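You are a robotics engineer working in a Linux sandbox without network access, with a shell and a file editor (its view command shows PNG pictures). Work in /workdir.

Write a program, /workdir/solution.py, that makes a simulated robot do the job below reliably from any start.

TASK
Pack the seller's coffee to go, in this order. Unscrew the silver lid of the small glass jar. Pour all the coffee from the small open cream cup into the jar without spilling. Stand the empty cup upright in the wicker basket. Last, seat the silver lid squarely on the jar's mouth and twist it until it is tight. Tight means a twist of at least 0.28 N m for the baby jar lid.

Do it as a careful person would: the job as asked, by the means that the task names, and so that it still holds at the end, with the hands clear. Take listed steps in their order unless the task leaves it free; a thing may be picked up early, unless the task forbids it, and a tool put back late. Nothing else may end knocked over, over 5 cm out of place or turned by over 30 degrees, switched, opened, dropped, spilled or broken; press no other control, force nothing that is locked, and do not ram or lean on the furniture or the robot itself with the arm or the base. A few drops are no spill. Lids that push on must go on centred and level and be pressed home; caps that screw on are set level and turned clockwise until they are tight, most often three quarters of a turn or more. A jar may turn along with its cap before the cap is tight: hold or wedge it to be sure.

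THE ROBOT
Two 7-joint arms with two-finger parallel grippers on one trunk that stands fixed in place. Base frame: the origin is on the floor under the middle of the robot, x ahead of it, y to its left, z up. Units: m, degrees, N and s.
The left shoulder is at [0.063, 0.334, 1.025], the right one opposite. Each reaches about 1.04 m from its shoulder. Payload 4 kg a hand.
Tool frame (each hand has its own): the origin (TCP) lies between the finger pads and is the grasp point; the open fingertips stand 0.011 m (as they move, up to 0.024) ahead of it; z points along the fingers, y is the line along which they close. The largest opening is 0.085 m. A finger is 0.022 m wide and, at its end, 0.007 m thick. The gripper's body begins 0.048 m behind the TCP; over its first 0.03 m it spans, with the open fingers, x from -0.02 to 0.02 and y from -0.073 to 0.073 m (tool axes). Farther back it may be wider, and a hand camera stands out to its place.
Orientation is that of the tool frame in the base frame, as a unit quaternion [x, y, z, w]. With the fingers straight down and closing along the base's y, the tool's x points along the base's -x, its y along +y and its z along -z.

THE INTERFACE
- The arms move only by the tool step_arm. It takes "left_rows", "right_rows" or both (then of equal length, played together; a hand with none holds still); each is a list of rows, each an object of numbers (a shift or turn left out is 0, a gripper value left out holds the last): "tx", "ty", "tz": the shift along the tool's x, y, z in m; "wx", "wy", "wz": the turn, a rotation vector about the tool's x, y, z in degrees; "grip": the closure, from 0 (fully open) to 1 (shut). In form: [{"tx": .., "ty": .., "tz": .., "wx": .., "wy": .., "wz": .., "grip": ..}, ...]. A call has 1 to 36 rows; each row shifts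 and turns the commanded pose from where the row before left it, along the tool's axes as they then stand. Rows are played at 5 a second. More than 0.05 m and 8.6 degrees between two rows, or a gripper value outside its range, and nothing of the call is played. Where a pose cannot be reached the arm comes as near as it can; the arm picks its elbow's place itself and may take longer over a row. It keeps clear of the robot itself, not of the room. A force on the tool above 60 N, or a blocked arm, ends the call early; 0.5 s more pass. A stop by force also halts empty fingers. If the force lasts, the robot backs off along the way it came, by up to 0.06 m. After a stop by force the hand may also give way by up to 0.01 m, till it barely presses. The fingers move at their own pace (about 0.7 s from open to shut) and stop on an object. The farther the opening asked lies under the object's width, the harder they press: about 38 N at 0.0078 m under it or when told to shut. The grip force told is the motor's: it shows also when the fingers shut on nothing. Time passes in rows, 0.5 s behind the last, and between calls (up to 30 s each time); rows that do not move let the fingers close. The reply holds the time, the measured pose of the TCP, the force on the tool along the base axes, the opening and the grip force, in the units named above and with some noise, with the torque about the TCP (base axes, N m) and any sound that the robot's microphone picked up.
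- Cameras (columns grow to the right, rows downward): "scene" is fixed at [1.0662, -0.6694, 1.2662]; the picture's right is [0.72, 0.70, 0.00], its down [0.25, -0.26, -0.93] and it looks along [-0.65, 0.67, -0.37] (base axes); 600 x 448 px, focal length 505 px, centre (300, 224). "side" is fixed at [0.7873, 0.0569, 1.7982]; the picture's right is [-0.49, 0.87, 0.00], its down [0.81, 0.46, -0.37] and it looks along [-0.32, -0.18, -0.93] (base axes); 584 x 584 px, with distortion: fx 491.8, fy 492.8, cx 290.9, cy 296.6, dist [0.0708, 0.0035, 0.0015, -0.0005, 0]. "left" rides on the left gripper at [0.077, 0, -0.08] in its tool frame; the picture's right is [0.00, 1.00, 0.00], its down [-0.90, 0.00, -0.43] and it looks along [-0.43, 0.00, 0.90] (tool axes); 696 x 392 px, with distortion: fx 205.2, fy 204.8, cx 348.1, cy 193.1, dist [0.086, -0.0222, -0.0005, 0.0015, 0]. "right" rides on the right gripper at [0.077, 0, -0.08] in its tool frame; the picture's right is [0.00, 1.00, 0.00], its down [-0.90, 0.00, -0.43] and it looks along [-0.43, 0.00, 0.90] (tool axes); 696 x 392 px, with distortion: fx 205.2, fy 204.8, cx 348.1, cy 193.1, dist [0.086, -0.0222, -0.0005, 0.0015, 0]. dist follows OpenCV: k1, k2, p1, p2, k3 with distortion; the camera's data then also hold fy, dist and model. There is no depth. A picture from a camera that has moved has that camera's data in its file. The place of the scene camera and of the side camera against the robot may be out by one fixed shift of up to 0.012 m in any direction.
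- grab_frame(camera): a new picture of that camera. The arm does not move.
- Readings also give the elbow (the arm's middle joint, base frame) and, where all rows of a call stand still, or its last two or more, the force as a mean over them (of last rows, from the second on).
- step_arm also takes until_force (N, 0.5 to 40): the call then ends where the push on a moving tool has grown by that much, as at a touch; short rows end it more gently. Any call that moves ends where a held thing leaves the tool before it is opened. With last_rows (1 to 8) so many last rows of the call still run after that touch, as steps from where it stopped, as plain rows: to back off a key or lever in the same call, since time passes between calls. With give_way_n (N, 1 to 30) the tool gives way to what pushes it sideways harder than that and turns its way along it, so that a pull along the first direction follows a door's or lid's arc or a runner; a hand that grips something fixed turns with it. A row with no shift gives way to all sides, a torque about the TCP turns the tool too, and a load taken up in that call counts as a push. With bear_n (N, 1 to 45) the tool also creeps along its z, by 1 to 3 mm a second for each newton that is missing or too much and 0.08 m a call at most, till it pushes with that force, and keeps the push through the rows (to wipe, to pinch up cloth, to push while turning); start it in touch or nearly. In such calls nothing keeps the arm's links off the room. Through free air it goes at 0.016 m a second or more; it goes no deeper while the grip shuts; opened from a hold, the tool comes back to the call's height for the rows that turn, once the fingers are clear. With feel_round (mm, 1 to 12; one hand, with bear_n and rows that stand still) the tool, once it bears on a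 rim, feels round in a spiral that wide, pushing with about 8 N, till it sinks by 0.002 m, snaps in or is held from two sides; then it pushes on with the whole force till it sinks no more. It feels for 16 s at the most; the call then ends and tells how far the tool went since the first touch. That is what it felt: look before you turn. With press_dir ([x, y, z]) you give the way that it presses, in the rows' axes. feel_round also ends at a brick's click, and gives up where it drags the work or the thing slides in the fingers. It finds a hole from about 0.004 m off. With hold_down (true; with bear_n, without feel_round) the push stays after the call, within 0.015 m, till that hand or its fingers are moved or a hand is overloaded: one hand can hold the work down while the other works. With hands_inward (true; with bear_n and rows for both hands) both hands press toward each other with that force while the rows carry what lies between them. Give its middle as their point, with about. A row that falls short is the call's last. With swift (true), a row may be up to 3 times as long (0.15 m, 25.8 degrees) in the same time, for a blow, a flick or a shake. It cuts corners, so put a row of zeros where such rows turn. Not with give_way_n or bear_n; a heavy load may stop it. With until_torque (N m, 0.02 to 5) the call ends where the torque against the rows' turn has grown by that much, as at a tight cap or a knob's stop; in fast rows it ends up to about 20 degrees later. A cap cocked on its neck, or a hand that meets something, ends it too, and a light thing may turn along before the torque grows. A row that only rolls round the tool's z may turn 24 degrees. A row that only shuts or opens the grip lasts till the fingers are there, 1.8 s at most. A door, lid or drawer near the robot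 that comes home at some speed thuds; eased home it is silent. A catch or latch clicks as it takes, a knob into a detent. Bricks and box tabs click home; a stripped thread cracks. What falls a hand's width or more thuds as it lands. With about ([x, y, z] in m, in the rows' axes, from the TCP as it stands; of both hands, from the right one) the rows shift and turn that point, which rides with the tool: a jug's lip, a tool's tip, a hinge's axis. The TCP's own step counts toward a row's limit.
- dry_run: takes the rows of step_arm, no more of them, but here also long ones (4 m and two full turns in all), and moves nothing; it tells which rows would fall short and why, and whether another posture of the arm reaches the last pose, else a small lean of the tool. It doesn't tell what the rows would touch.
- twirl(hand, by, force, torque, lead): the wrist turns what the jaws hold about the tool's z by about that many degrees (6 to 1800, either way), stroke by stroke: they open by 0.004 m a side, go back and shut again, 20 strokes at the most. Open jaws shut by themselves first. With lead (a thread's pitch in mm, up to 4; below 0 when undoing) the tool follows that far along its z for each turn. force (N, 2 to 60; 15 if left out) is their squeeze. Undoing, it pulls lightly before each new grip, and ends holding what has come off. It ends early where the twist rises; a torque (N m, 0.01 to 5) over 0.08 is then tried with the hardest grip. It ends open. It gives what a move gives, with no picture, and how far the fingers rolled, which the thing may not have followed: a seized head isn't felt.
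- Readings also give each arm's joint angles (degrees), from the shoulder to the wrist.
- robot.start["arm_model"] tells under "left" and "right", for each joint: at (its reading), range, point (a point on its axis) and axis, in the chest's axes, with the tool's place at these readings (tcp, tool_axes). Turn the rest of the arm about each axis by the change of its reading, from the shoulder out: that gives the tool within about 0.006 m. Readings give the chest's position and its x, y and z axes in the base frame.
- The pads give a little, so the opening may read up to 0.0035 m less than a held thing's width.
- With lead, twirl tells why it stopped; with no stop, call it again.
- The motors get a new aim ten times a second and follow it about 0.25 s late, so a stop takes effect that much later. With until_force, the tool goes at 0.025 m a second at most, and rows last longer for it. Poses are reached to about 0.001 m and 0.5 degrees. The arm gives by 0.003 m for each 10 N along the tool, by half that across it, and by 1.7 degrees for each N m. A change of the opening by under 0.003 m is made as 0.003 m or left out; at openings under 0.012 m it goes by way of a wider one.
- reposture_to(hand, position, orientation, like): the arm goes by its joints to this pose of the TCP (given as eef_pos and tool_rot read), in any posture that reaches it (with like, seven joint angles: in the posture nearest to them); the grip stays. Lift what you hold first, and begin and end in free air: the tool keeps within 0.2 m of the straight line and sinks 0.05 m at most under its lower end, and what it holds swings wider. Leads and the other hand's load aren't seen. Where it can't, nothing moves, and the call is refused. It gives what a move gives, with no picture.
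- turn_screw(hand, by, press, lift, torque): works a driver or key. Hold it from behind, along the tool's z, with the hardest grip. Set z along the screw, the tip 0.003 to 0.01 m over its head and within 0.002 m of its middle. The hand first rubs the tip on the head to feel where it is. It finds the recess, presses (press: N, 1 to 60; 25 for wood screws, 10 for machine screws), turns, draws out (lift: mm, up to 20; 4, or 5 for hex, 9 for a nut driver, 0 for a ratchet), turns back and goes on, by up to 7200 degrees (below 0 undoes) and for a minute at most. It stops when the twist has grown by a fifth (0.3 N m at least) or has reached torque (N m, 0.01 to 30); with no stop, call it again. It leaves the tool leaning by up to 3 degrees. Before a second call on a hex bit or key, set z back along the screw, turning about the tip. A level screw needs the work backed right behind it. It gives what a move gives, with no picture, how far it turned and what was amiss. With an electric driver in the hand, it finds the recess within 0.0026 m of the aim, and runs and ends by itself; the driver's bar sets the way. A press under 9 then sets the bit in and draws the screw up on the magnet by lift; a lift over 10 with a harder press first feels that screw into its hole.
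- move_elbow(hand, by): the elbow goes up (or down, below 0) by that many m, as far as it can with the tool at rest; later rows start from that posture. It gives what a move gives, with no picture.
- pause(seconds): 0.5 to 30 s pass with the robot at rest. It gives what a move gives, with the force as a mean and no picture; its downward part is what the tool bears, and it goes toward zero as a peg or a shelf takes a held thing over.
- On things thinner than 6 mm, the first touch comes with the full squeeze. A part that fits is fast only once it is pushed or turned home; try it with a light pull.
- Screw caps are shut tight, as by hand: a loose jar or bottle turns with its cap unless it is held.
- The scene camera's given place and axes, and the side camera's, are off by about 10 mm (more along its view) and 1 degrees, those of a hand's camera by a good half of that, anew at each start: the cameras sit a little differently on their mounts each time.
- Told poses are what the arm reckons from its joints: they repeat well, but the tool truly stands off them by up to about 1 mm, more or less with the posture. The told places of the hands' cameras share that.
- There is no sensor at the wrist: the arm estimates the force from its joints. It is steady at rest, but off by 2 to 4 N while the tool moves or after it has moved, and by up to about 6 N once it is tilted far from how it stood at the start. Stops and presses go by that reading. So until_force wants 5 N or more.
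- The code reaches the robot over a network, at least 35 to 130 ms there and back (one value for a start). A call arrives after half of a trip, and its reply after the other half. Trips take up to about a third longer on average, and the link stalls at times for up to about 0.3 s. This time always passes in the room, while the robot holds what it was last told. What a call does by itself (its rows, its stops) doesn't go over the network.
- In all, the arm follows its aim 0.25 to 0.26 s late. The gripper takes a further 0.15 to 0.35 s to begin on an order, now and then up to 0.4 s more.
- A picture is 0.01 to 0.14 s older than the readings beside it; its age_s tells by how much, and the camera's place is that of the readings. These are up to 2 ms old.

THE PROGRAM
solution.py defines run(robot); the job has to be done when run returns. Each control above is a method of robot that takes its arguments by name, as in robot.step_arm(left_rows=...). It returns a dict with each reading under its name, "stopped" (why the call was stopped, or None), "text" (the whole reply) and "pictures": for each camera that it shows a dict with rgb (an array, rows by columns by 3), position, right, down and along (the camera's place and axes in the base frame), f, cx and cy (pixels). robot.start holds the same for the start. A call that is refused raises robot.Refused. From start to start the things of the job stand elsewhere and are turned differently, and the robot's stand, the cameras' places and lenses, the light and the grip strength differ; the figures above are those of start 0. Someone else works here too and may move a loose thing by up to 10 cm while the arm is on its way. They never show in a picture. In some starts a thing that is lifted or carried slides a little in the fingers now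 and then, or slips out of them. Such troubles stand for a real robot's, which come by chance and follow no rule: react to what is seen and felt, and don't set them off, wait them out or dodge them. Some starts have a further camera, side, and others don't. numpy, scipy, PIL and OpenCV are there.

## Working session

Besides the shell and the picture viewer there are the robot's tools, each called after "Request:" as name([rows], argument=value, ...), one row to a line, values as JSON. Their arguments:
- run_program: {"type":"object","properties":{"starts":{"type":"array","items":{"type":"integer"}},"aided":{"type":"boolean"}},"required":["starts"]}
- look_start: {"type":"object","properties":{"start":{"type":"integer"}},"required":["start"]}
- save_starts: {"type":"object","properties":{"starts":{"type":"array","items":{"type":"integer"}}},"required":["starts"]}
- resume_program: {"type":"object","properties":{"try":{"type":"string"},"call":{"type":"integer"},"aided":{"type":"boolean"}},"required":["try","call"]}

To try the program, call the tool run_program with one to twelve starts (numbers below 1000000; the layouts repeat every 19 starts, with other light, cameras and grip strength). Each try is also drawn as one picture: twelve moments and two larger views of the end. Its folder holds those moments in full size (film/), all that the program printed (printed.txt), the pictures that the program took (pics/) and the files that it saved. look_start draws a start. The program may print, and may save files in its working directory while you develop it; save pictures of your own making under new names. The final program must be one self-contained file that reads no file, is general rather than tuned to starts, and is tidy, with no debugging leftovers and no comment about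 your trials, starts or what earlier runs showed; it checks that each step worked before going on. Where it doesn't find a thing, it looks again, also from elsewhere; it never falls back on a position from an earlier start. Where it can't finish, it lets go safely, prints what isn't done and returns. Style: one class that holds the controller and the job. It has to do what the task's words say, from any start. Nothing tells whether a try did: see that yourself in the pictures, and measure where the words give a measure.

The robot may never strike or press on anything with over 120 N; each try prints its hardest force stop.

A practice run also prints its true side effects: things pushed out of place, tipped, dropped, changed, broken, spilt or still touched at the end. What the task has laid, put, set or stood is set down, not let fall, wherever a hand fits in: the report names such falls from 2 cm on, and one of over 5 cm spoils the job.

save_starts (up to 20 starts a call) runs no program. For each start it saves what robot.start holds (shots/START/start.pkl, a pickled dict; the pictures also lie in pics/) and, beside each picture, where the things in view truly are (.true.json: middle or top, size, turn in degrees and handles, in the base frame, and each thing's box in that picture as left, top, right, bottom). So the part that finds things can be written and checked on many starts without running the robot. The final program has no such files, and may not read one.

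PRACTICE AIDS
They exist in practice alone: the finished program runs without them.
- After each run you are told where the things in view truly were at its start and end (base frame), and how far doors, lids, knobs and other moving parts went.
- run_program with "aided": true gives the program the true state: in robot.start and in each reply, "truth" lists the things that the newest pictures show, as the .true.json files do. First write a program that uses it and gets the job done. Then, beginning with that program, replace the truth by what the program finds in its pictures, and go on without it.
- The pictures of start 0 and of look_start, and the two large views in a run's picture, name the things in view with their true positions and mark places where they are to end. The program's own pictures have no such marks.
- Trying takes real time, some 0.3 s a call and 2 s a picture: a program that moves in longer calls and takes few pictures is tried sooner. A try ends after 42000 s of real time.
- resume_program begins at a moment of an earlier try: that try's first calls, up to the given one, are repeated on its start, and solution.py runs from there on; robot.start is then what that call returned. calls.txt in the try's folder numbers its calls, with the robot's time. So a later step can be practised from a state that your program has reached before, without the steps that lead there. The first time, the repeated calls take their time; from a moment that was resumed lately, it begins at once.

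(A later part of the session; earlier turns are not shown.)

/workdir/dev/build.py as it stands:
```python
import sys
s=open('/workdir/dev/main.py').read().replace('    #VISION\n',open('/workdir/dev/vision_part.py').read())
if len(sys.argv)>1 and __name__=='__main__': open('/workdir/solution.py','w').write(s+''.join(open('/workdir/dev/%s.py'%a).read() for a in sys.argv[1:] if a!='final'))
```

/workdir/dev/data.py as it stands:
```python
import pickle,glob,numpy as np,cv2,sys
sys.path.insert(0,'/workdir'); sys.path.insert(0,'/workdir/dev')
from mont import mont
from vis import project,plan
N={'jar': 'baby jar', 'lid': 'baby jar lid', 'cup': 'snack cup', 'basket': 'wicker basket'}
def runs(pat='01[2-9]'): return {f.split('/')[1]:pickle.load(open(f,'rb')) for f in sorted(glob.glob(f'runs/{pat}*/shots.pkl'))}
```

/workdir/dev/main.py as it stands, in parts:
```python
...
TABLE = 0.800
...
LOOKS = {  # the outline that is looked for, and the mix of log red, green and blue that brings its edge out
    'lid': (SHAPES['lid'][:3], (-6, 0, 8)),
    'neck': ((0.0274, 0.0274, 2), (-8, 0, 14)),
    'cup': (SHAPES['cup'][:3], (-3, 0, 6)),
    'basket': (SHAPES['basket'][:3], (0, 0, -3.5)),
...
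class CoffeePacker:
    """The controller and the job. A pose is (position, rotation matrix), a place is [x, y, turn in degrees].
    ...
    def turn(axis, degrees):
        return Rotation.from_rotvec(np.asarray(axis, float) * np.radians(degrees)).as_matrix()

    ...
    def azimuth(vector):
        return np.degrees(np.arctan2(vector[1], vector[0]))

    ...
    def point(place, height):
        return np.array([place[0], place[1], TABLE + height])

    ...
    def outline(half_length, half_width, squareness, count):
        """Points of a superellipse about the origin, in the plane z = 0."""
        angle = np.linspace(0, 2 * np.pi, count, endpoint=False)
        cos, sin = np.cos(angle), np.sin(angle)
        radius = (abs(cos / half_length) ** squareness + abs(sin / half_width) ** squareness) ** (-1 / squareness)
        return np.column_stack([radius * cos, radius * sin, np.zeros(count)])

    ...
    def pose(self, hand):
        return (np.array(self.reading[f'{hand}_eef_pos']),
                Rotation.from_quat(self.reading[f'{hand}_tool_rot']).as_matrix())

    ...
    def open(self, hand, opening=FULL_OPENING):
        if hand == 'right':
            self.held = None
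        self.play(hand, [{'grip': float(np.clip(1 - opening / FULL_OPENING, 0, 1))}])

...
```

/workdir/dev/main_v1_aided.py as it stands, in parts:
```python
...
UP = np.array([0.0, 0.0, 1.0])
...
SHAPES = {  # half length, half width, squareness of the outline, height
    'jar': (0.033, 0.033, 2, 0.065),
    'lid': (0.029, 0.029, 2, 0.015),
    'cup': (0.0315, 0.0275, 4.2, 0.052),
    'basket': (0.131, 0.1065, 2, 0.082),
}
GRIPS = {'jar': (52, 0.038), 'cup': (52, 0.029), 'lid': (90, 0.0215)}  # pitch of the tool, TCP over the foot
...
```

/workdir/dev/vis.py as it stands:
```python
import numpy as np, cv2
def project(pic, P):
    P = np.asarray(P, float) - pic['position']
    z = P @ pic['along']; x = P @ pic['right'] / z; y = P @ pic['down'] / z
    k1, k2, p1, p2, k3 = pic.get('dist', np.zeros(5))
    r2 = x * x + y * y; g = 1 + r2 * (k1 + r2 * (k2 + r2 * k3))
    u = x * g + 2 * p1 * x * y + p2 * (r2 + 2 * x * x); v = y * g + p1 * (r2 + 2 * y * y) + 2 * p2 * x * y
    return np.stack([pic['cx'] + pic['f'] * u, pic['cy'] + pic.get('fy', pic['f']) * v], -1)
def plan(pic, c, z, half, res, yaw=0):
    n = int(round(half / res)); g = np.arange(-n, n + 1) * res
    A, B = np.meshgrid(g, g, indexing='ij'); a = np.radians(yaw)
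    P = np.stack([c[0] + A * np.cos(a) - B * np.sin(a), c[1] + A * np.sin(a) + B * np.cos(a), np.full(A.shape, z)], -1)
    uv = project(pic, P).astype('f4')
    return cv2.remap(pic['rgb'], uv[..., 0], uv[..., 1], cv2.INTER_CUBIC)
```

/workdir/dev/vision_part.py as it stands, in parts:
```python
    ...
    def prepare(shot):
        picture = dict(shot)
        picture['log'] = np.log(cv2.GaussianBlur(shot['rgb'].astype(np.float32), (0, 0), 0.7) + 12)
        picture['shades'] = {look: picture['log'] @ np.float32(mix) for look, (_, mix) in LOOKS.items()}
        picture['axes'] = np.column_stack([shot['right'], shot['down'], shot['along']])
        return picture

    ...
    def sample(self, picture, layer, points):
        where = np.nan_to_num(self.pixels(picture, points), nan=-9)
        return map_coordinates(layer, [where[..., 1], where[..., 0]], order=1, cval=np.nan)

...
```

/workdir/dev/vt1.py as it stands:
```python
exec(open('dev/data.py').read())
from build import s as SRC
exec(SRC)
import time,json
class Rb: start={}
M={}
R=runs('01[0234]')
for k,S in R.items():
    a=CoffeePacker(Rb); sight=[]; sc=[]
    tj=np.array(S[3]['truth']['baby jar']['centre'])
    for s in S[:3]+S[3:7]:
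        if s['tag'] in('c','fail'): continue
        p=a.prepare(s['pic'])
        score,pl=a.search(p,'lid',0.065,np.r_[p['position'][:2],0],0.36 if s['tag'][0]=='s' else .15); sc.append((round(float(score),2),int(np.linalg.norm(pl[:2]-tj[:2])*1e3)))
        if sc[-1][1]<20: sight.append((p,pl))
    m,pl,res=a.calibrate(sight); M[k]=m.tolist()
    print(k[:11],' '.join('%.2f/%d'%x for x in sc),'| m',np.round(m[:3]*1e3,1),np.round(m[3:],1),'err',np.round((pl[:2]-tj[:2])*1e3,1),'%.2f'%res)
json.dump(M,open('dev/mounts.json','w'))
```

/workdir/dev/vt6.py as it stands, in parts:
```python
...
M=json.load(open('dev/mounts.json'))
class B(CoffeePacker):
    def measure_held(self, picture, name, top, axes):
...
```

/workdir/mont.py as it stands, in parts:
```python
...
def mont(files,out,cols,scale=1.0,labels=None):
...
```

View /workdir/m.png

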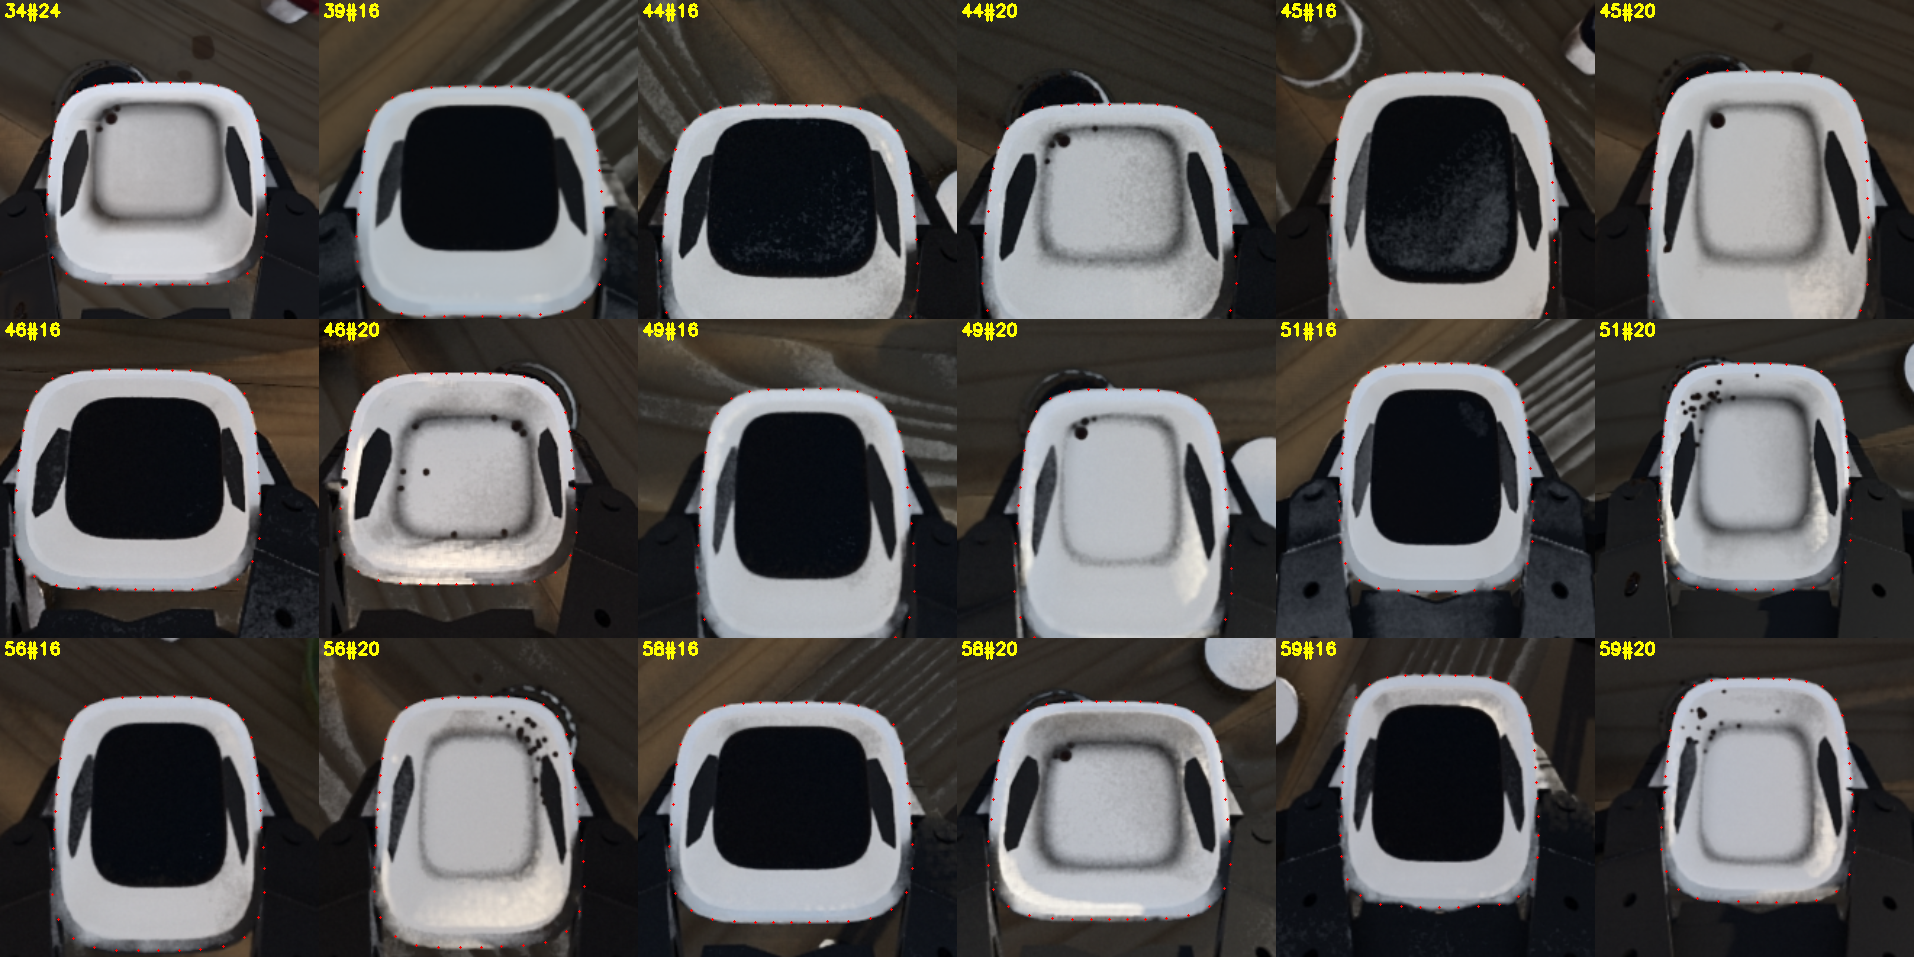

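```bash
cd /workdir && cat > dev/vt7.py <<'E'
src=open('dev/vt6.py').read()
exec(src[:src.index('ims=[]')])
def evaluate(name):
    E=[]
    for k,S in RR.items():
        a=B(Rb); a.mount=np.array(M[k]); last=None
        for i,s in enumerate(S):
            if s['tag']!='hand' or s['held']!=name:
                if s['tag'] in('lid','cup'): last=None
                continue
            p=PP.setdefault((k,i),None) or a.prepare(s['pic']); PP[k,i]=p
            T=s['truth'][N[name]]; a.reading=s['state']; pos,R=a.pose('right')
            if last is None:
                top=R.T@UP*(SHAPES[name][3]-GRIPS[name][1]); ax=R.T@a.turn(UP,T['yaw'] if name=='cup' else a.azimuth(R[:,0]))
            top,ax,sc=a.measure_held(p,name,top,ax); last=1
            W=R@ax; c=pos+R@top-W[:,2]*SHAPES[name][3]/2
            e=R.T@(c-T['centre'])*1e3; f=np.cross(R[:,1],UP)
            E.append([sc,*e,np.degrees(np.arcsin(W[:,2]@f))+T['tilt']*(name=='cup')])
    E=np.array(E); return 'mean %s sd %s max %s'%(E.mean(0).round(2),E.std(0).round(2),abs(E-E.mean(0)).max(0).round(1))
RR=runs('01[34]'); PP={}
for r in (.0285,.028,.0275):
    LOOKS['lid']=((r,r,2),LOOKS['lid'][1]); print(r,evaluate('lid'),flush=True)
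for sh in ((.0315,.0275,4.2),(.0325,.0285,4.2),(.0325,.0283,3.8),(.0325,.0283,4.6),(.033,.0283,4.2),(.032,.0283,4.2)):
    LOOKS['cup']=(sh,LOOKS['cup'][1]); print(sh,evaluate('cup'),flush=True)
E
python3 dev/vt7.py
```

```text
0.0285 mean [ 0.57 -1.84  0.18  1.72 -1.83] sd [0.08 0.85 0.6  0.87 1.29] max [0.2 2.4 1.4 2.8 3.7]
0.028 mean [ 0.58 -0.49  0.16  0.18 -1.72] sd [0.08 0.87 0.61 0.84 1.35] max [0.2 2.3 1.4 2.6 4. ]
0.0275 mean [ 0.58  0.9   0.18 -1.35 -1.73] sd [0.09 0.9  0.6  0.82 1.35] max [0.3 2.7 1.3 2.4 3.9]
(0.0315, 0.0275, 4.2) mean [ 0.79  2.86 -0.1  -1.23  3.39] sd [0.07 0.71 0.61 1.41 2.85] max [ 0.2  1.7  1.8  4.2 10.4]
(0.0325, 0.0285, 4.2) mean [ 0.79  0.76 -0.11  1.08  3.6 ] sd [0.07 0.82 0.65 1.79 3.68] max [ 0.2  2.7  1.8  7.6 16.9]
(0.0325, 0.0283, 3.8) mean [ 0.81  1.66 -0.22  0.81  5.04] sd [0.06 0.76 0.69 1.99 4.43] max [ 0.1  2.3  1.9  7.  18.5]
(0.0325, 0.0283, 4.6) mean [ 0.76  0.64 -0.13  0.78  2.82] sd [0.07 0.85 0.67 1.44 2.71] max [0.1 2.8 2.  4.1 8. ]
(0.033, 0.0283, 4.2) mean [ 0.79  0.49 -0.26  1.42  4.08] sd [0.06 1.12 0.81 2.04 5.5 ] max [ 0.1  2.6  2.   5.6 15. ]
(0.032, 0.0283, 4.2) mean [ 0.78  1.53 -0.12  0.4   3.57] sd [0.07 0.95 0.65 1.88 4.24] max [ 0.2  3.1  1.8  7.3 14.8]
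```

```bash
cd /workdir && python3 - <<'E'
p='dev/main.py'; s=open(p).read()
s=s.replace("'lid': (SHAPES['lid'][:3], (-6, 0, 8))","'lid': ((0.028, 0.028, 2), (-6, 0, 8))").replace("'cup': (SHAPES['cup'][:3], (-3, 0, 6))","'cup': ((0.0322, 0.0282, 4.6), (-3, 0, 6))")
open(p,'w').write(s)
E
python3 dev/vt1.py | cut -d'|' -f2 | awk '{printf "%s; ", $0} NR%2==0{print ""}'; echo; python3 dev/vt7.py >/dev/null 2>&1 &
cd /workdir; cat > dev/vt8.py <<'E'
exec(open('dev/data.py').read())
from build import s as SRC
exec(SRC)
import json
class Rb: start={}
M=json.load(open('dev/mounts.json'))
ims=[];labs=[]
for k,S in list(runs('01[0234]').items())[::4]:
    a=CoffeePacker(Rb); a.mount=np.array(M[k])
    p=a.prepare(S[1]['pic']); L=cv2.GaussianBlur(p['log'],(0,0),1.2)
    j=S[3]['truth']['baby jar']['centre']
    ring=a.point(j,0)+np.vstack([a.outline(r,r,2,40) for r in(.05,.06,.07,.08)])
    ref=np.array([np.nanmedian(a.sample(p,L[...,c],ring)) for c in range(3)])
    D=L-ref; u=D[...,0]-D[...,1]; v=D[...,2]-D[...,1]
    f=lambda x:cv2.applyColorMap(np.clip(128+x,0,255).astype('u1'),cv2.COLORMAP_JET)
    ims+=[p['rgb'][...,::-1].copy(),f((u+.5*v)*1280),f((v+0.25*D[...,1])*500)]; labs+=[k,'u+.5v +-.1','v+.25g +-.25']
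mont([i[:270] for i in ims],'m.png',3,.9,labs)
E
sleep 5; python3 dev/vt8.py
```

```text
 m [-0.6 -0.4  5.5] [ 0.2 -0.1  0.3] err [-0.2  0.9] 0.33;  m [ -0.9   1.2 -13.9] [-0.  -0.3  0.2] err [-0.7 -0.2] 0.32; 
 m [-1.7 -1.  12. ] [ 0.3  0.3 -0.1] err [-1.1  0.3] 0.28;  m [-6.1  1.3 -3.1] [ 0.   0.2 -0.2] err [ 0.1 -0.2] 0.26; 
 m [ 0.3  2.7 -1.3] [-0.2 -0.7 -0.1] err [-0.3 -1. ] 0.28;  m [-1.  -5.8  3.3] [-0.7  0.1  0.9] err [ 0.8 -0.3] 0.24; 
 m [-3.4 -1.7  7.8] [ 0.  -0.2 -0.4] err [ 0.3 -0.9] 0.26;  m [-1.5  6.1 -4.3] [-0.3  0.4 -0. ] err [-0.5  0.7] 0.33; 
 m [-2.7 -0.3  5.6] [ 0.2 -0.7  0.6] err [1.3 0.2] 0.31;  m [1.9 3.4 2.5] [-0.   0.1  0.2] err [-0.1  0.8] 0.24; 
 m [-1.4 -2.8  8.4] [-0.2  0.1 -0.5] err [ 0.4 -0.2] 0.22;  m [ 4.1  1.6 -6.4] [0.6 0.3 0.3] err [-0.3  0.3] 0.28; 
 m [ 0.3 -4.2 -9. ] [-0.   0.5  0.3] err [-0.   0.7] 0.36;  m [-0.7 -6.3 -0.6] [-0.3  0.4  0.2] err [ 1.3 -1.4] 0.24; 
 m [ 3.9 -2.3  3.8] [ 0.2 -0.1  0. ] err [1.  0.4] 0.33;  m [ 3.1 -8.4  2.7] [ 0.4 -0.3  0.2] err [-0.2  0.2] 0.33; 
 m [-2.4 -4.4  4.9] [-0.   0.3 -0.7] err [ 0.2 -0.6] 0.32;  m [5.2 5.6 0.2] [ 0.2  0.2 -0.4] err [1.2 1.2] 0.32; 
 m [-1.7 -4.1 -0.1] [-0.2  0.1  0.1] err [-0.1  0.3] 0.29;  m [ 0.3  3.4 -7.7] [-0.   0.  -0.1] err [ 1.4 -0.3] 0.28; 
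 m [ 1.7  0.3 -0.4] [-0.3 -0.2  0.2] err [-0.7 -0.6] 0.34;  m [ 1.   2.8 -1.1] [ 0.5  0.5 -0.2] err [ 0.1 -0.2] 0.29; 
 m [-0.7  6.8 -4.9] [ 0.  -0.1 -0.3] err [ 1.1 -0.1] 0.27; 
```

View /workdir/m.png

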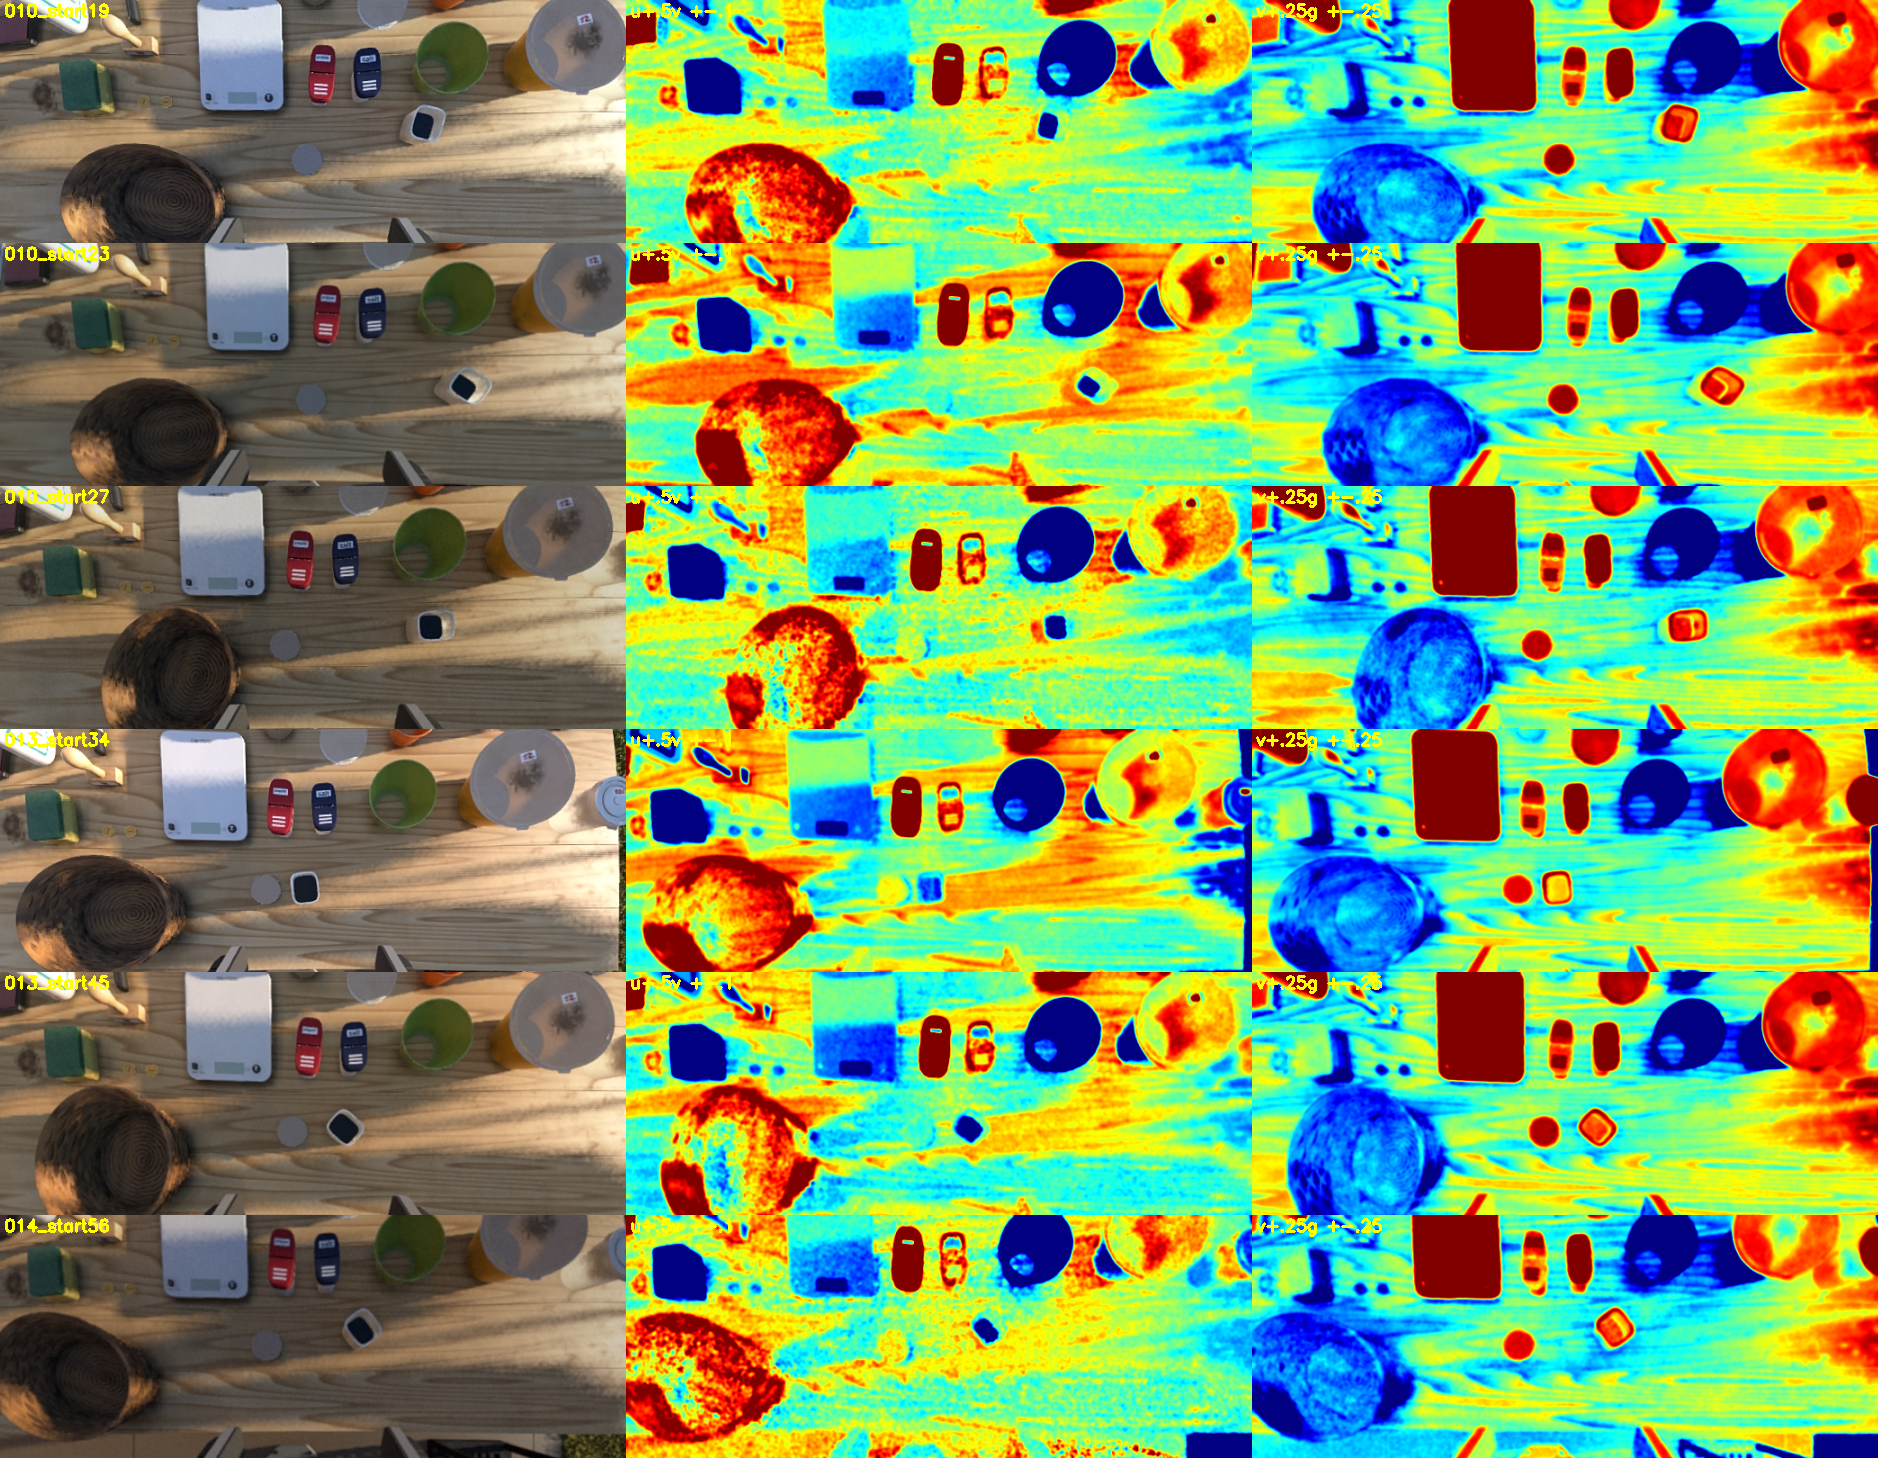

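```bash
cd /workdir && cat > dev/vt9.py <<'E'
exec(open('dev/data.py').read())
from build import s as SRC
exec(SRC)
import json,time
class Rb: start={}
M=json.load(open('dev/mounts.json'))
class B(CoffeePacker):
    def map_table(self, pictures):
        steps = np.arange(0.35, 1.0, 0.01), np.arange(-0.75, 0.6, 0.01), TABLE + np.arange(0.005, 0.2, 0.01)
        cells = np.stack(np.meshgrid(*steps, indexing='ij'), -1)
        free, views = np.zeros(cells.shape[:3], bool), np.zeros(cells.shape[:3])
        round_jar = self.point(self.places['jar'], 0) + np.vstack([self.outline(r, r, 2, 40) for r in (0.06, 0.08)])
        for picture in pictures:
            colours = cv2.GaussianBlur(picture['log'], (0, 0), 1.2)
            wood = [np.nanmedian(self.sample(picture, colours[..., k], round_jar)) for k in range(3)]
            odd = abs((colours - wood) @ np.array([[11, 0], [-16.5, -3.4], [5.5, 4.5]])).max(axis=2) > 1
            odd = cv2.morphologyEx(odd.astype(np.float32), cv2.MORPH_CLOSE, np.ones((9, 9)))
            odd[int(picture['cy'] + 0.15 * picture['fy']):] = np.nan
            seen = self.sample(picture, odd, cells)
            free |= seen < 0.3
            views += seen >= 0
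        solid = np.cumprod(~free & (views > 1), axis=2).astype(bool)
        return cells, solid, free
ims=[];labs=[]
for k,S in list(runs('01[0234]').items())[::3]:
    a=B(Rb); a.mount=np.array(M[k])
    P=[a.prepare(s['pic']) for s in S[:6]]
    a.places['jar']=np.array(S[3]['truth']['baby jar']['centre'])
    t0=time.time(); cells,solid,free=a.map_table(P); print('%.1f'%(time.time()-t0),end=' ')
    H=solid.sum(2)
    im=cv2.applyColorMap((H*12).astype('u1'),cv2.COLORMAP_JET); im[H==0]=60; im[free[...,0]]=(150,190,220)
    im=cv2.resize(im[::-1,::-1],None,fx=6,fy=6,interpolation=0)
    for n in('jar','cup','basket'):
        c=S[3]['truth'][N[n]]['centre']; cv2.circle(im,(int((0.595-c[1])*600),int((0.995-c[0])*600)),4,(0,0,0),-1)
    ims.append(im); labs.append(k)
mont(ims,'m.png',2,1,labs)
E
python3 dev/vt9.py
```

```text
0.2 0.2 0.2 0.2 0.2 0.2 0.2 0.2 
```

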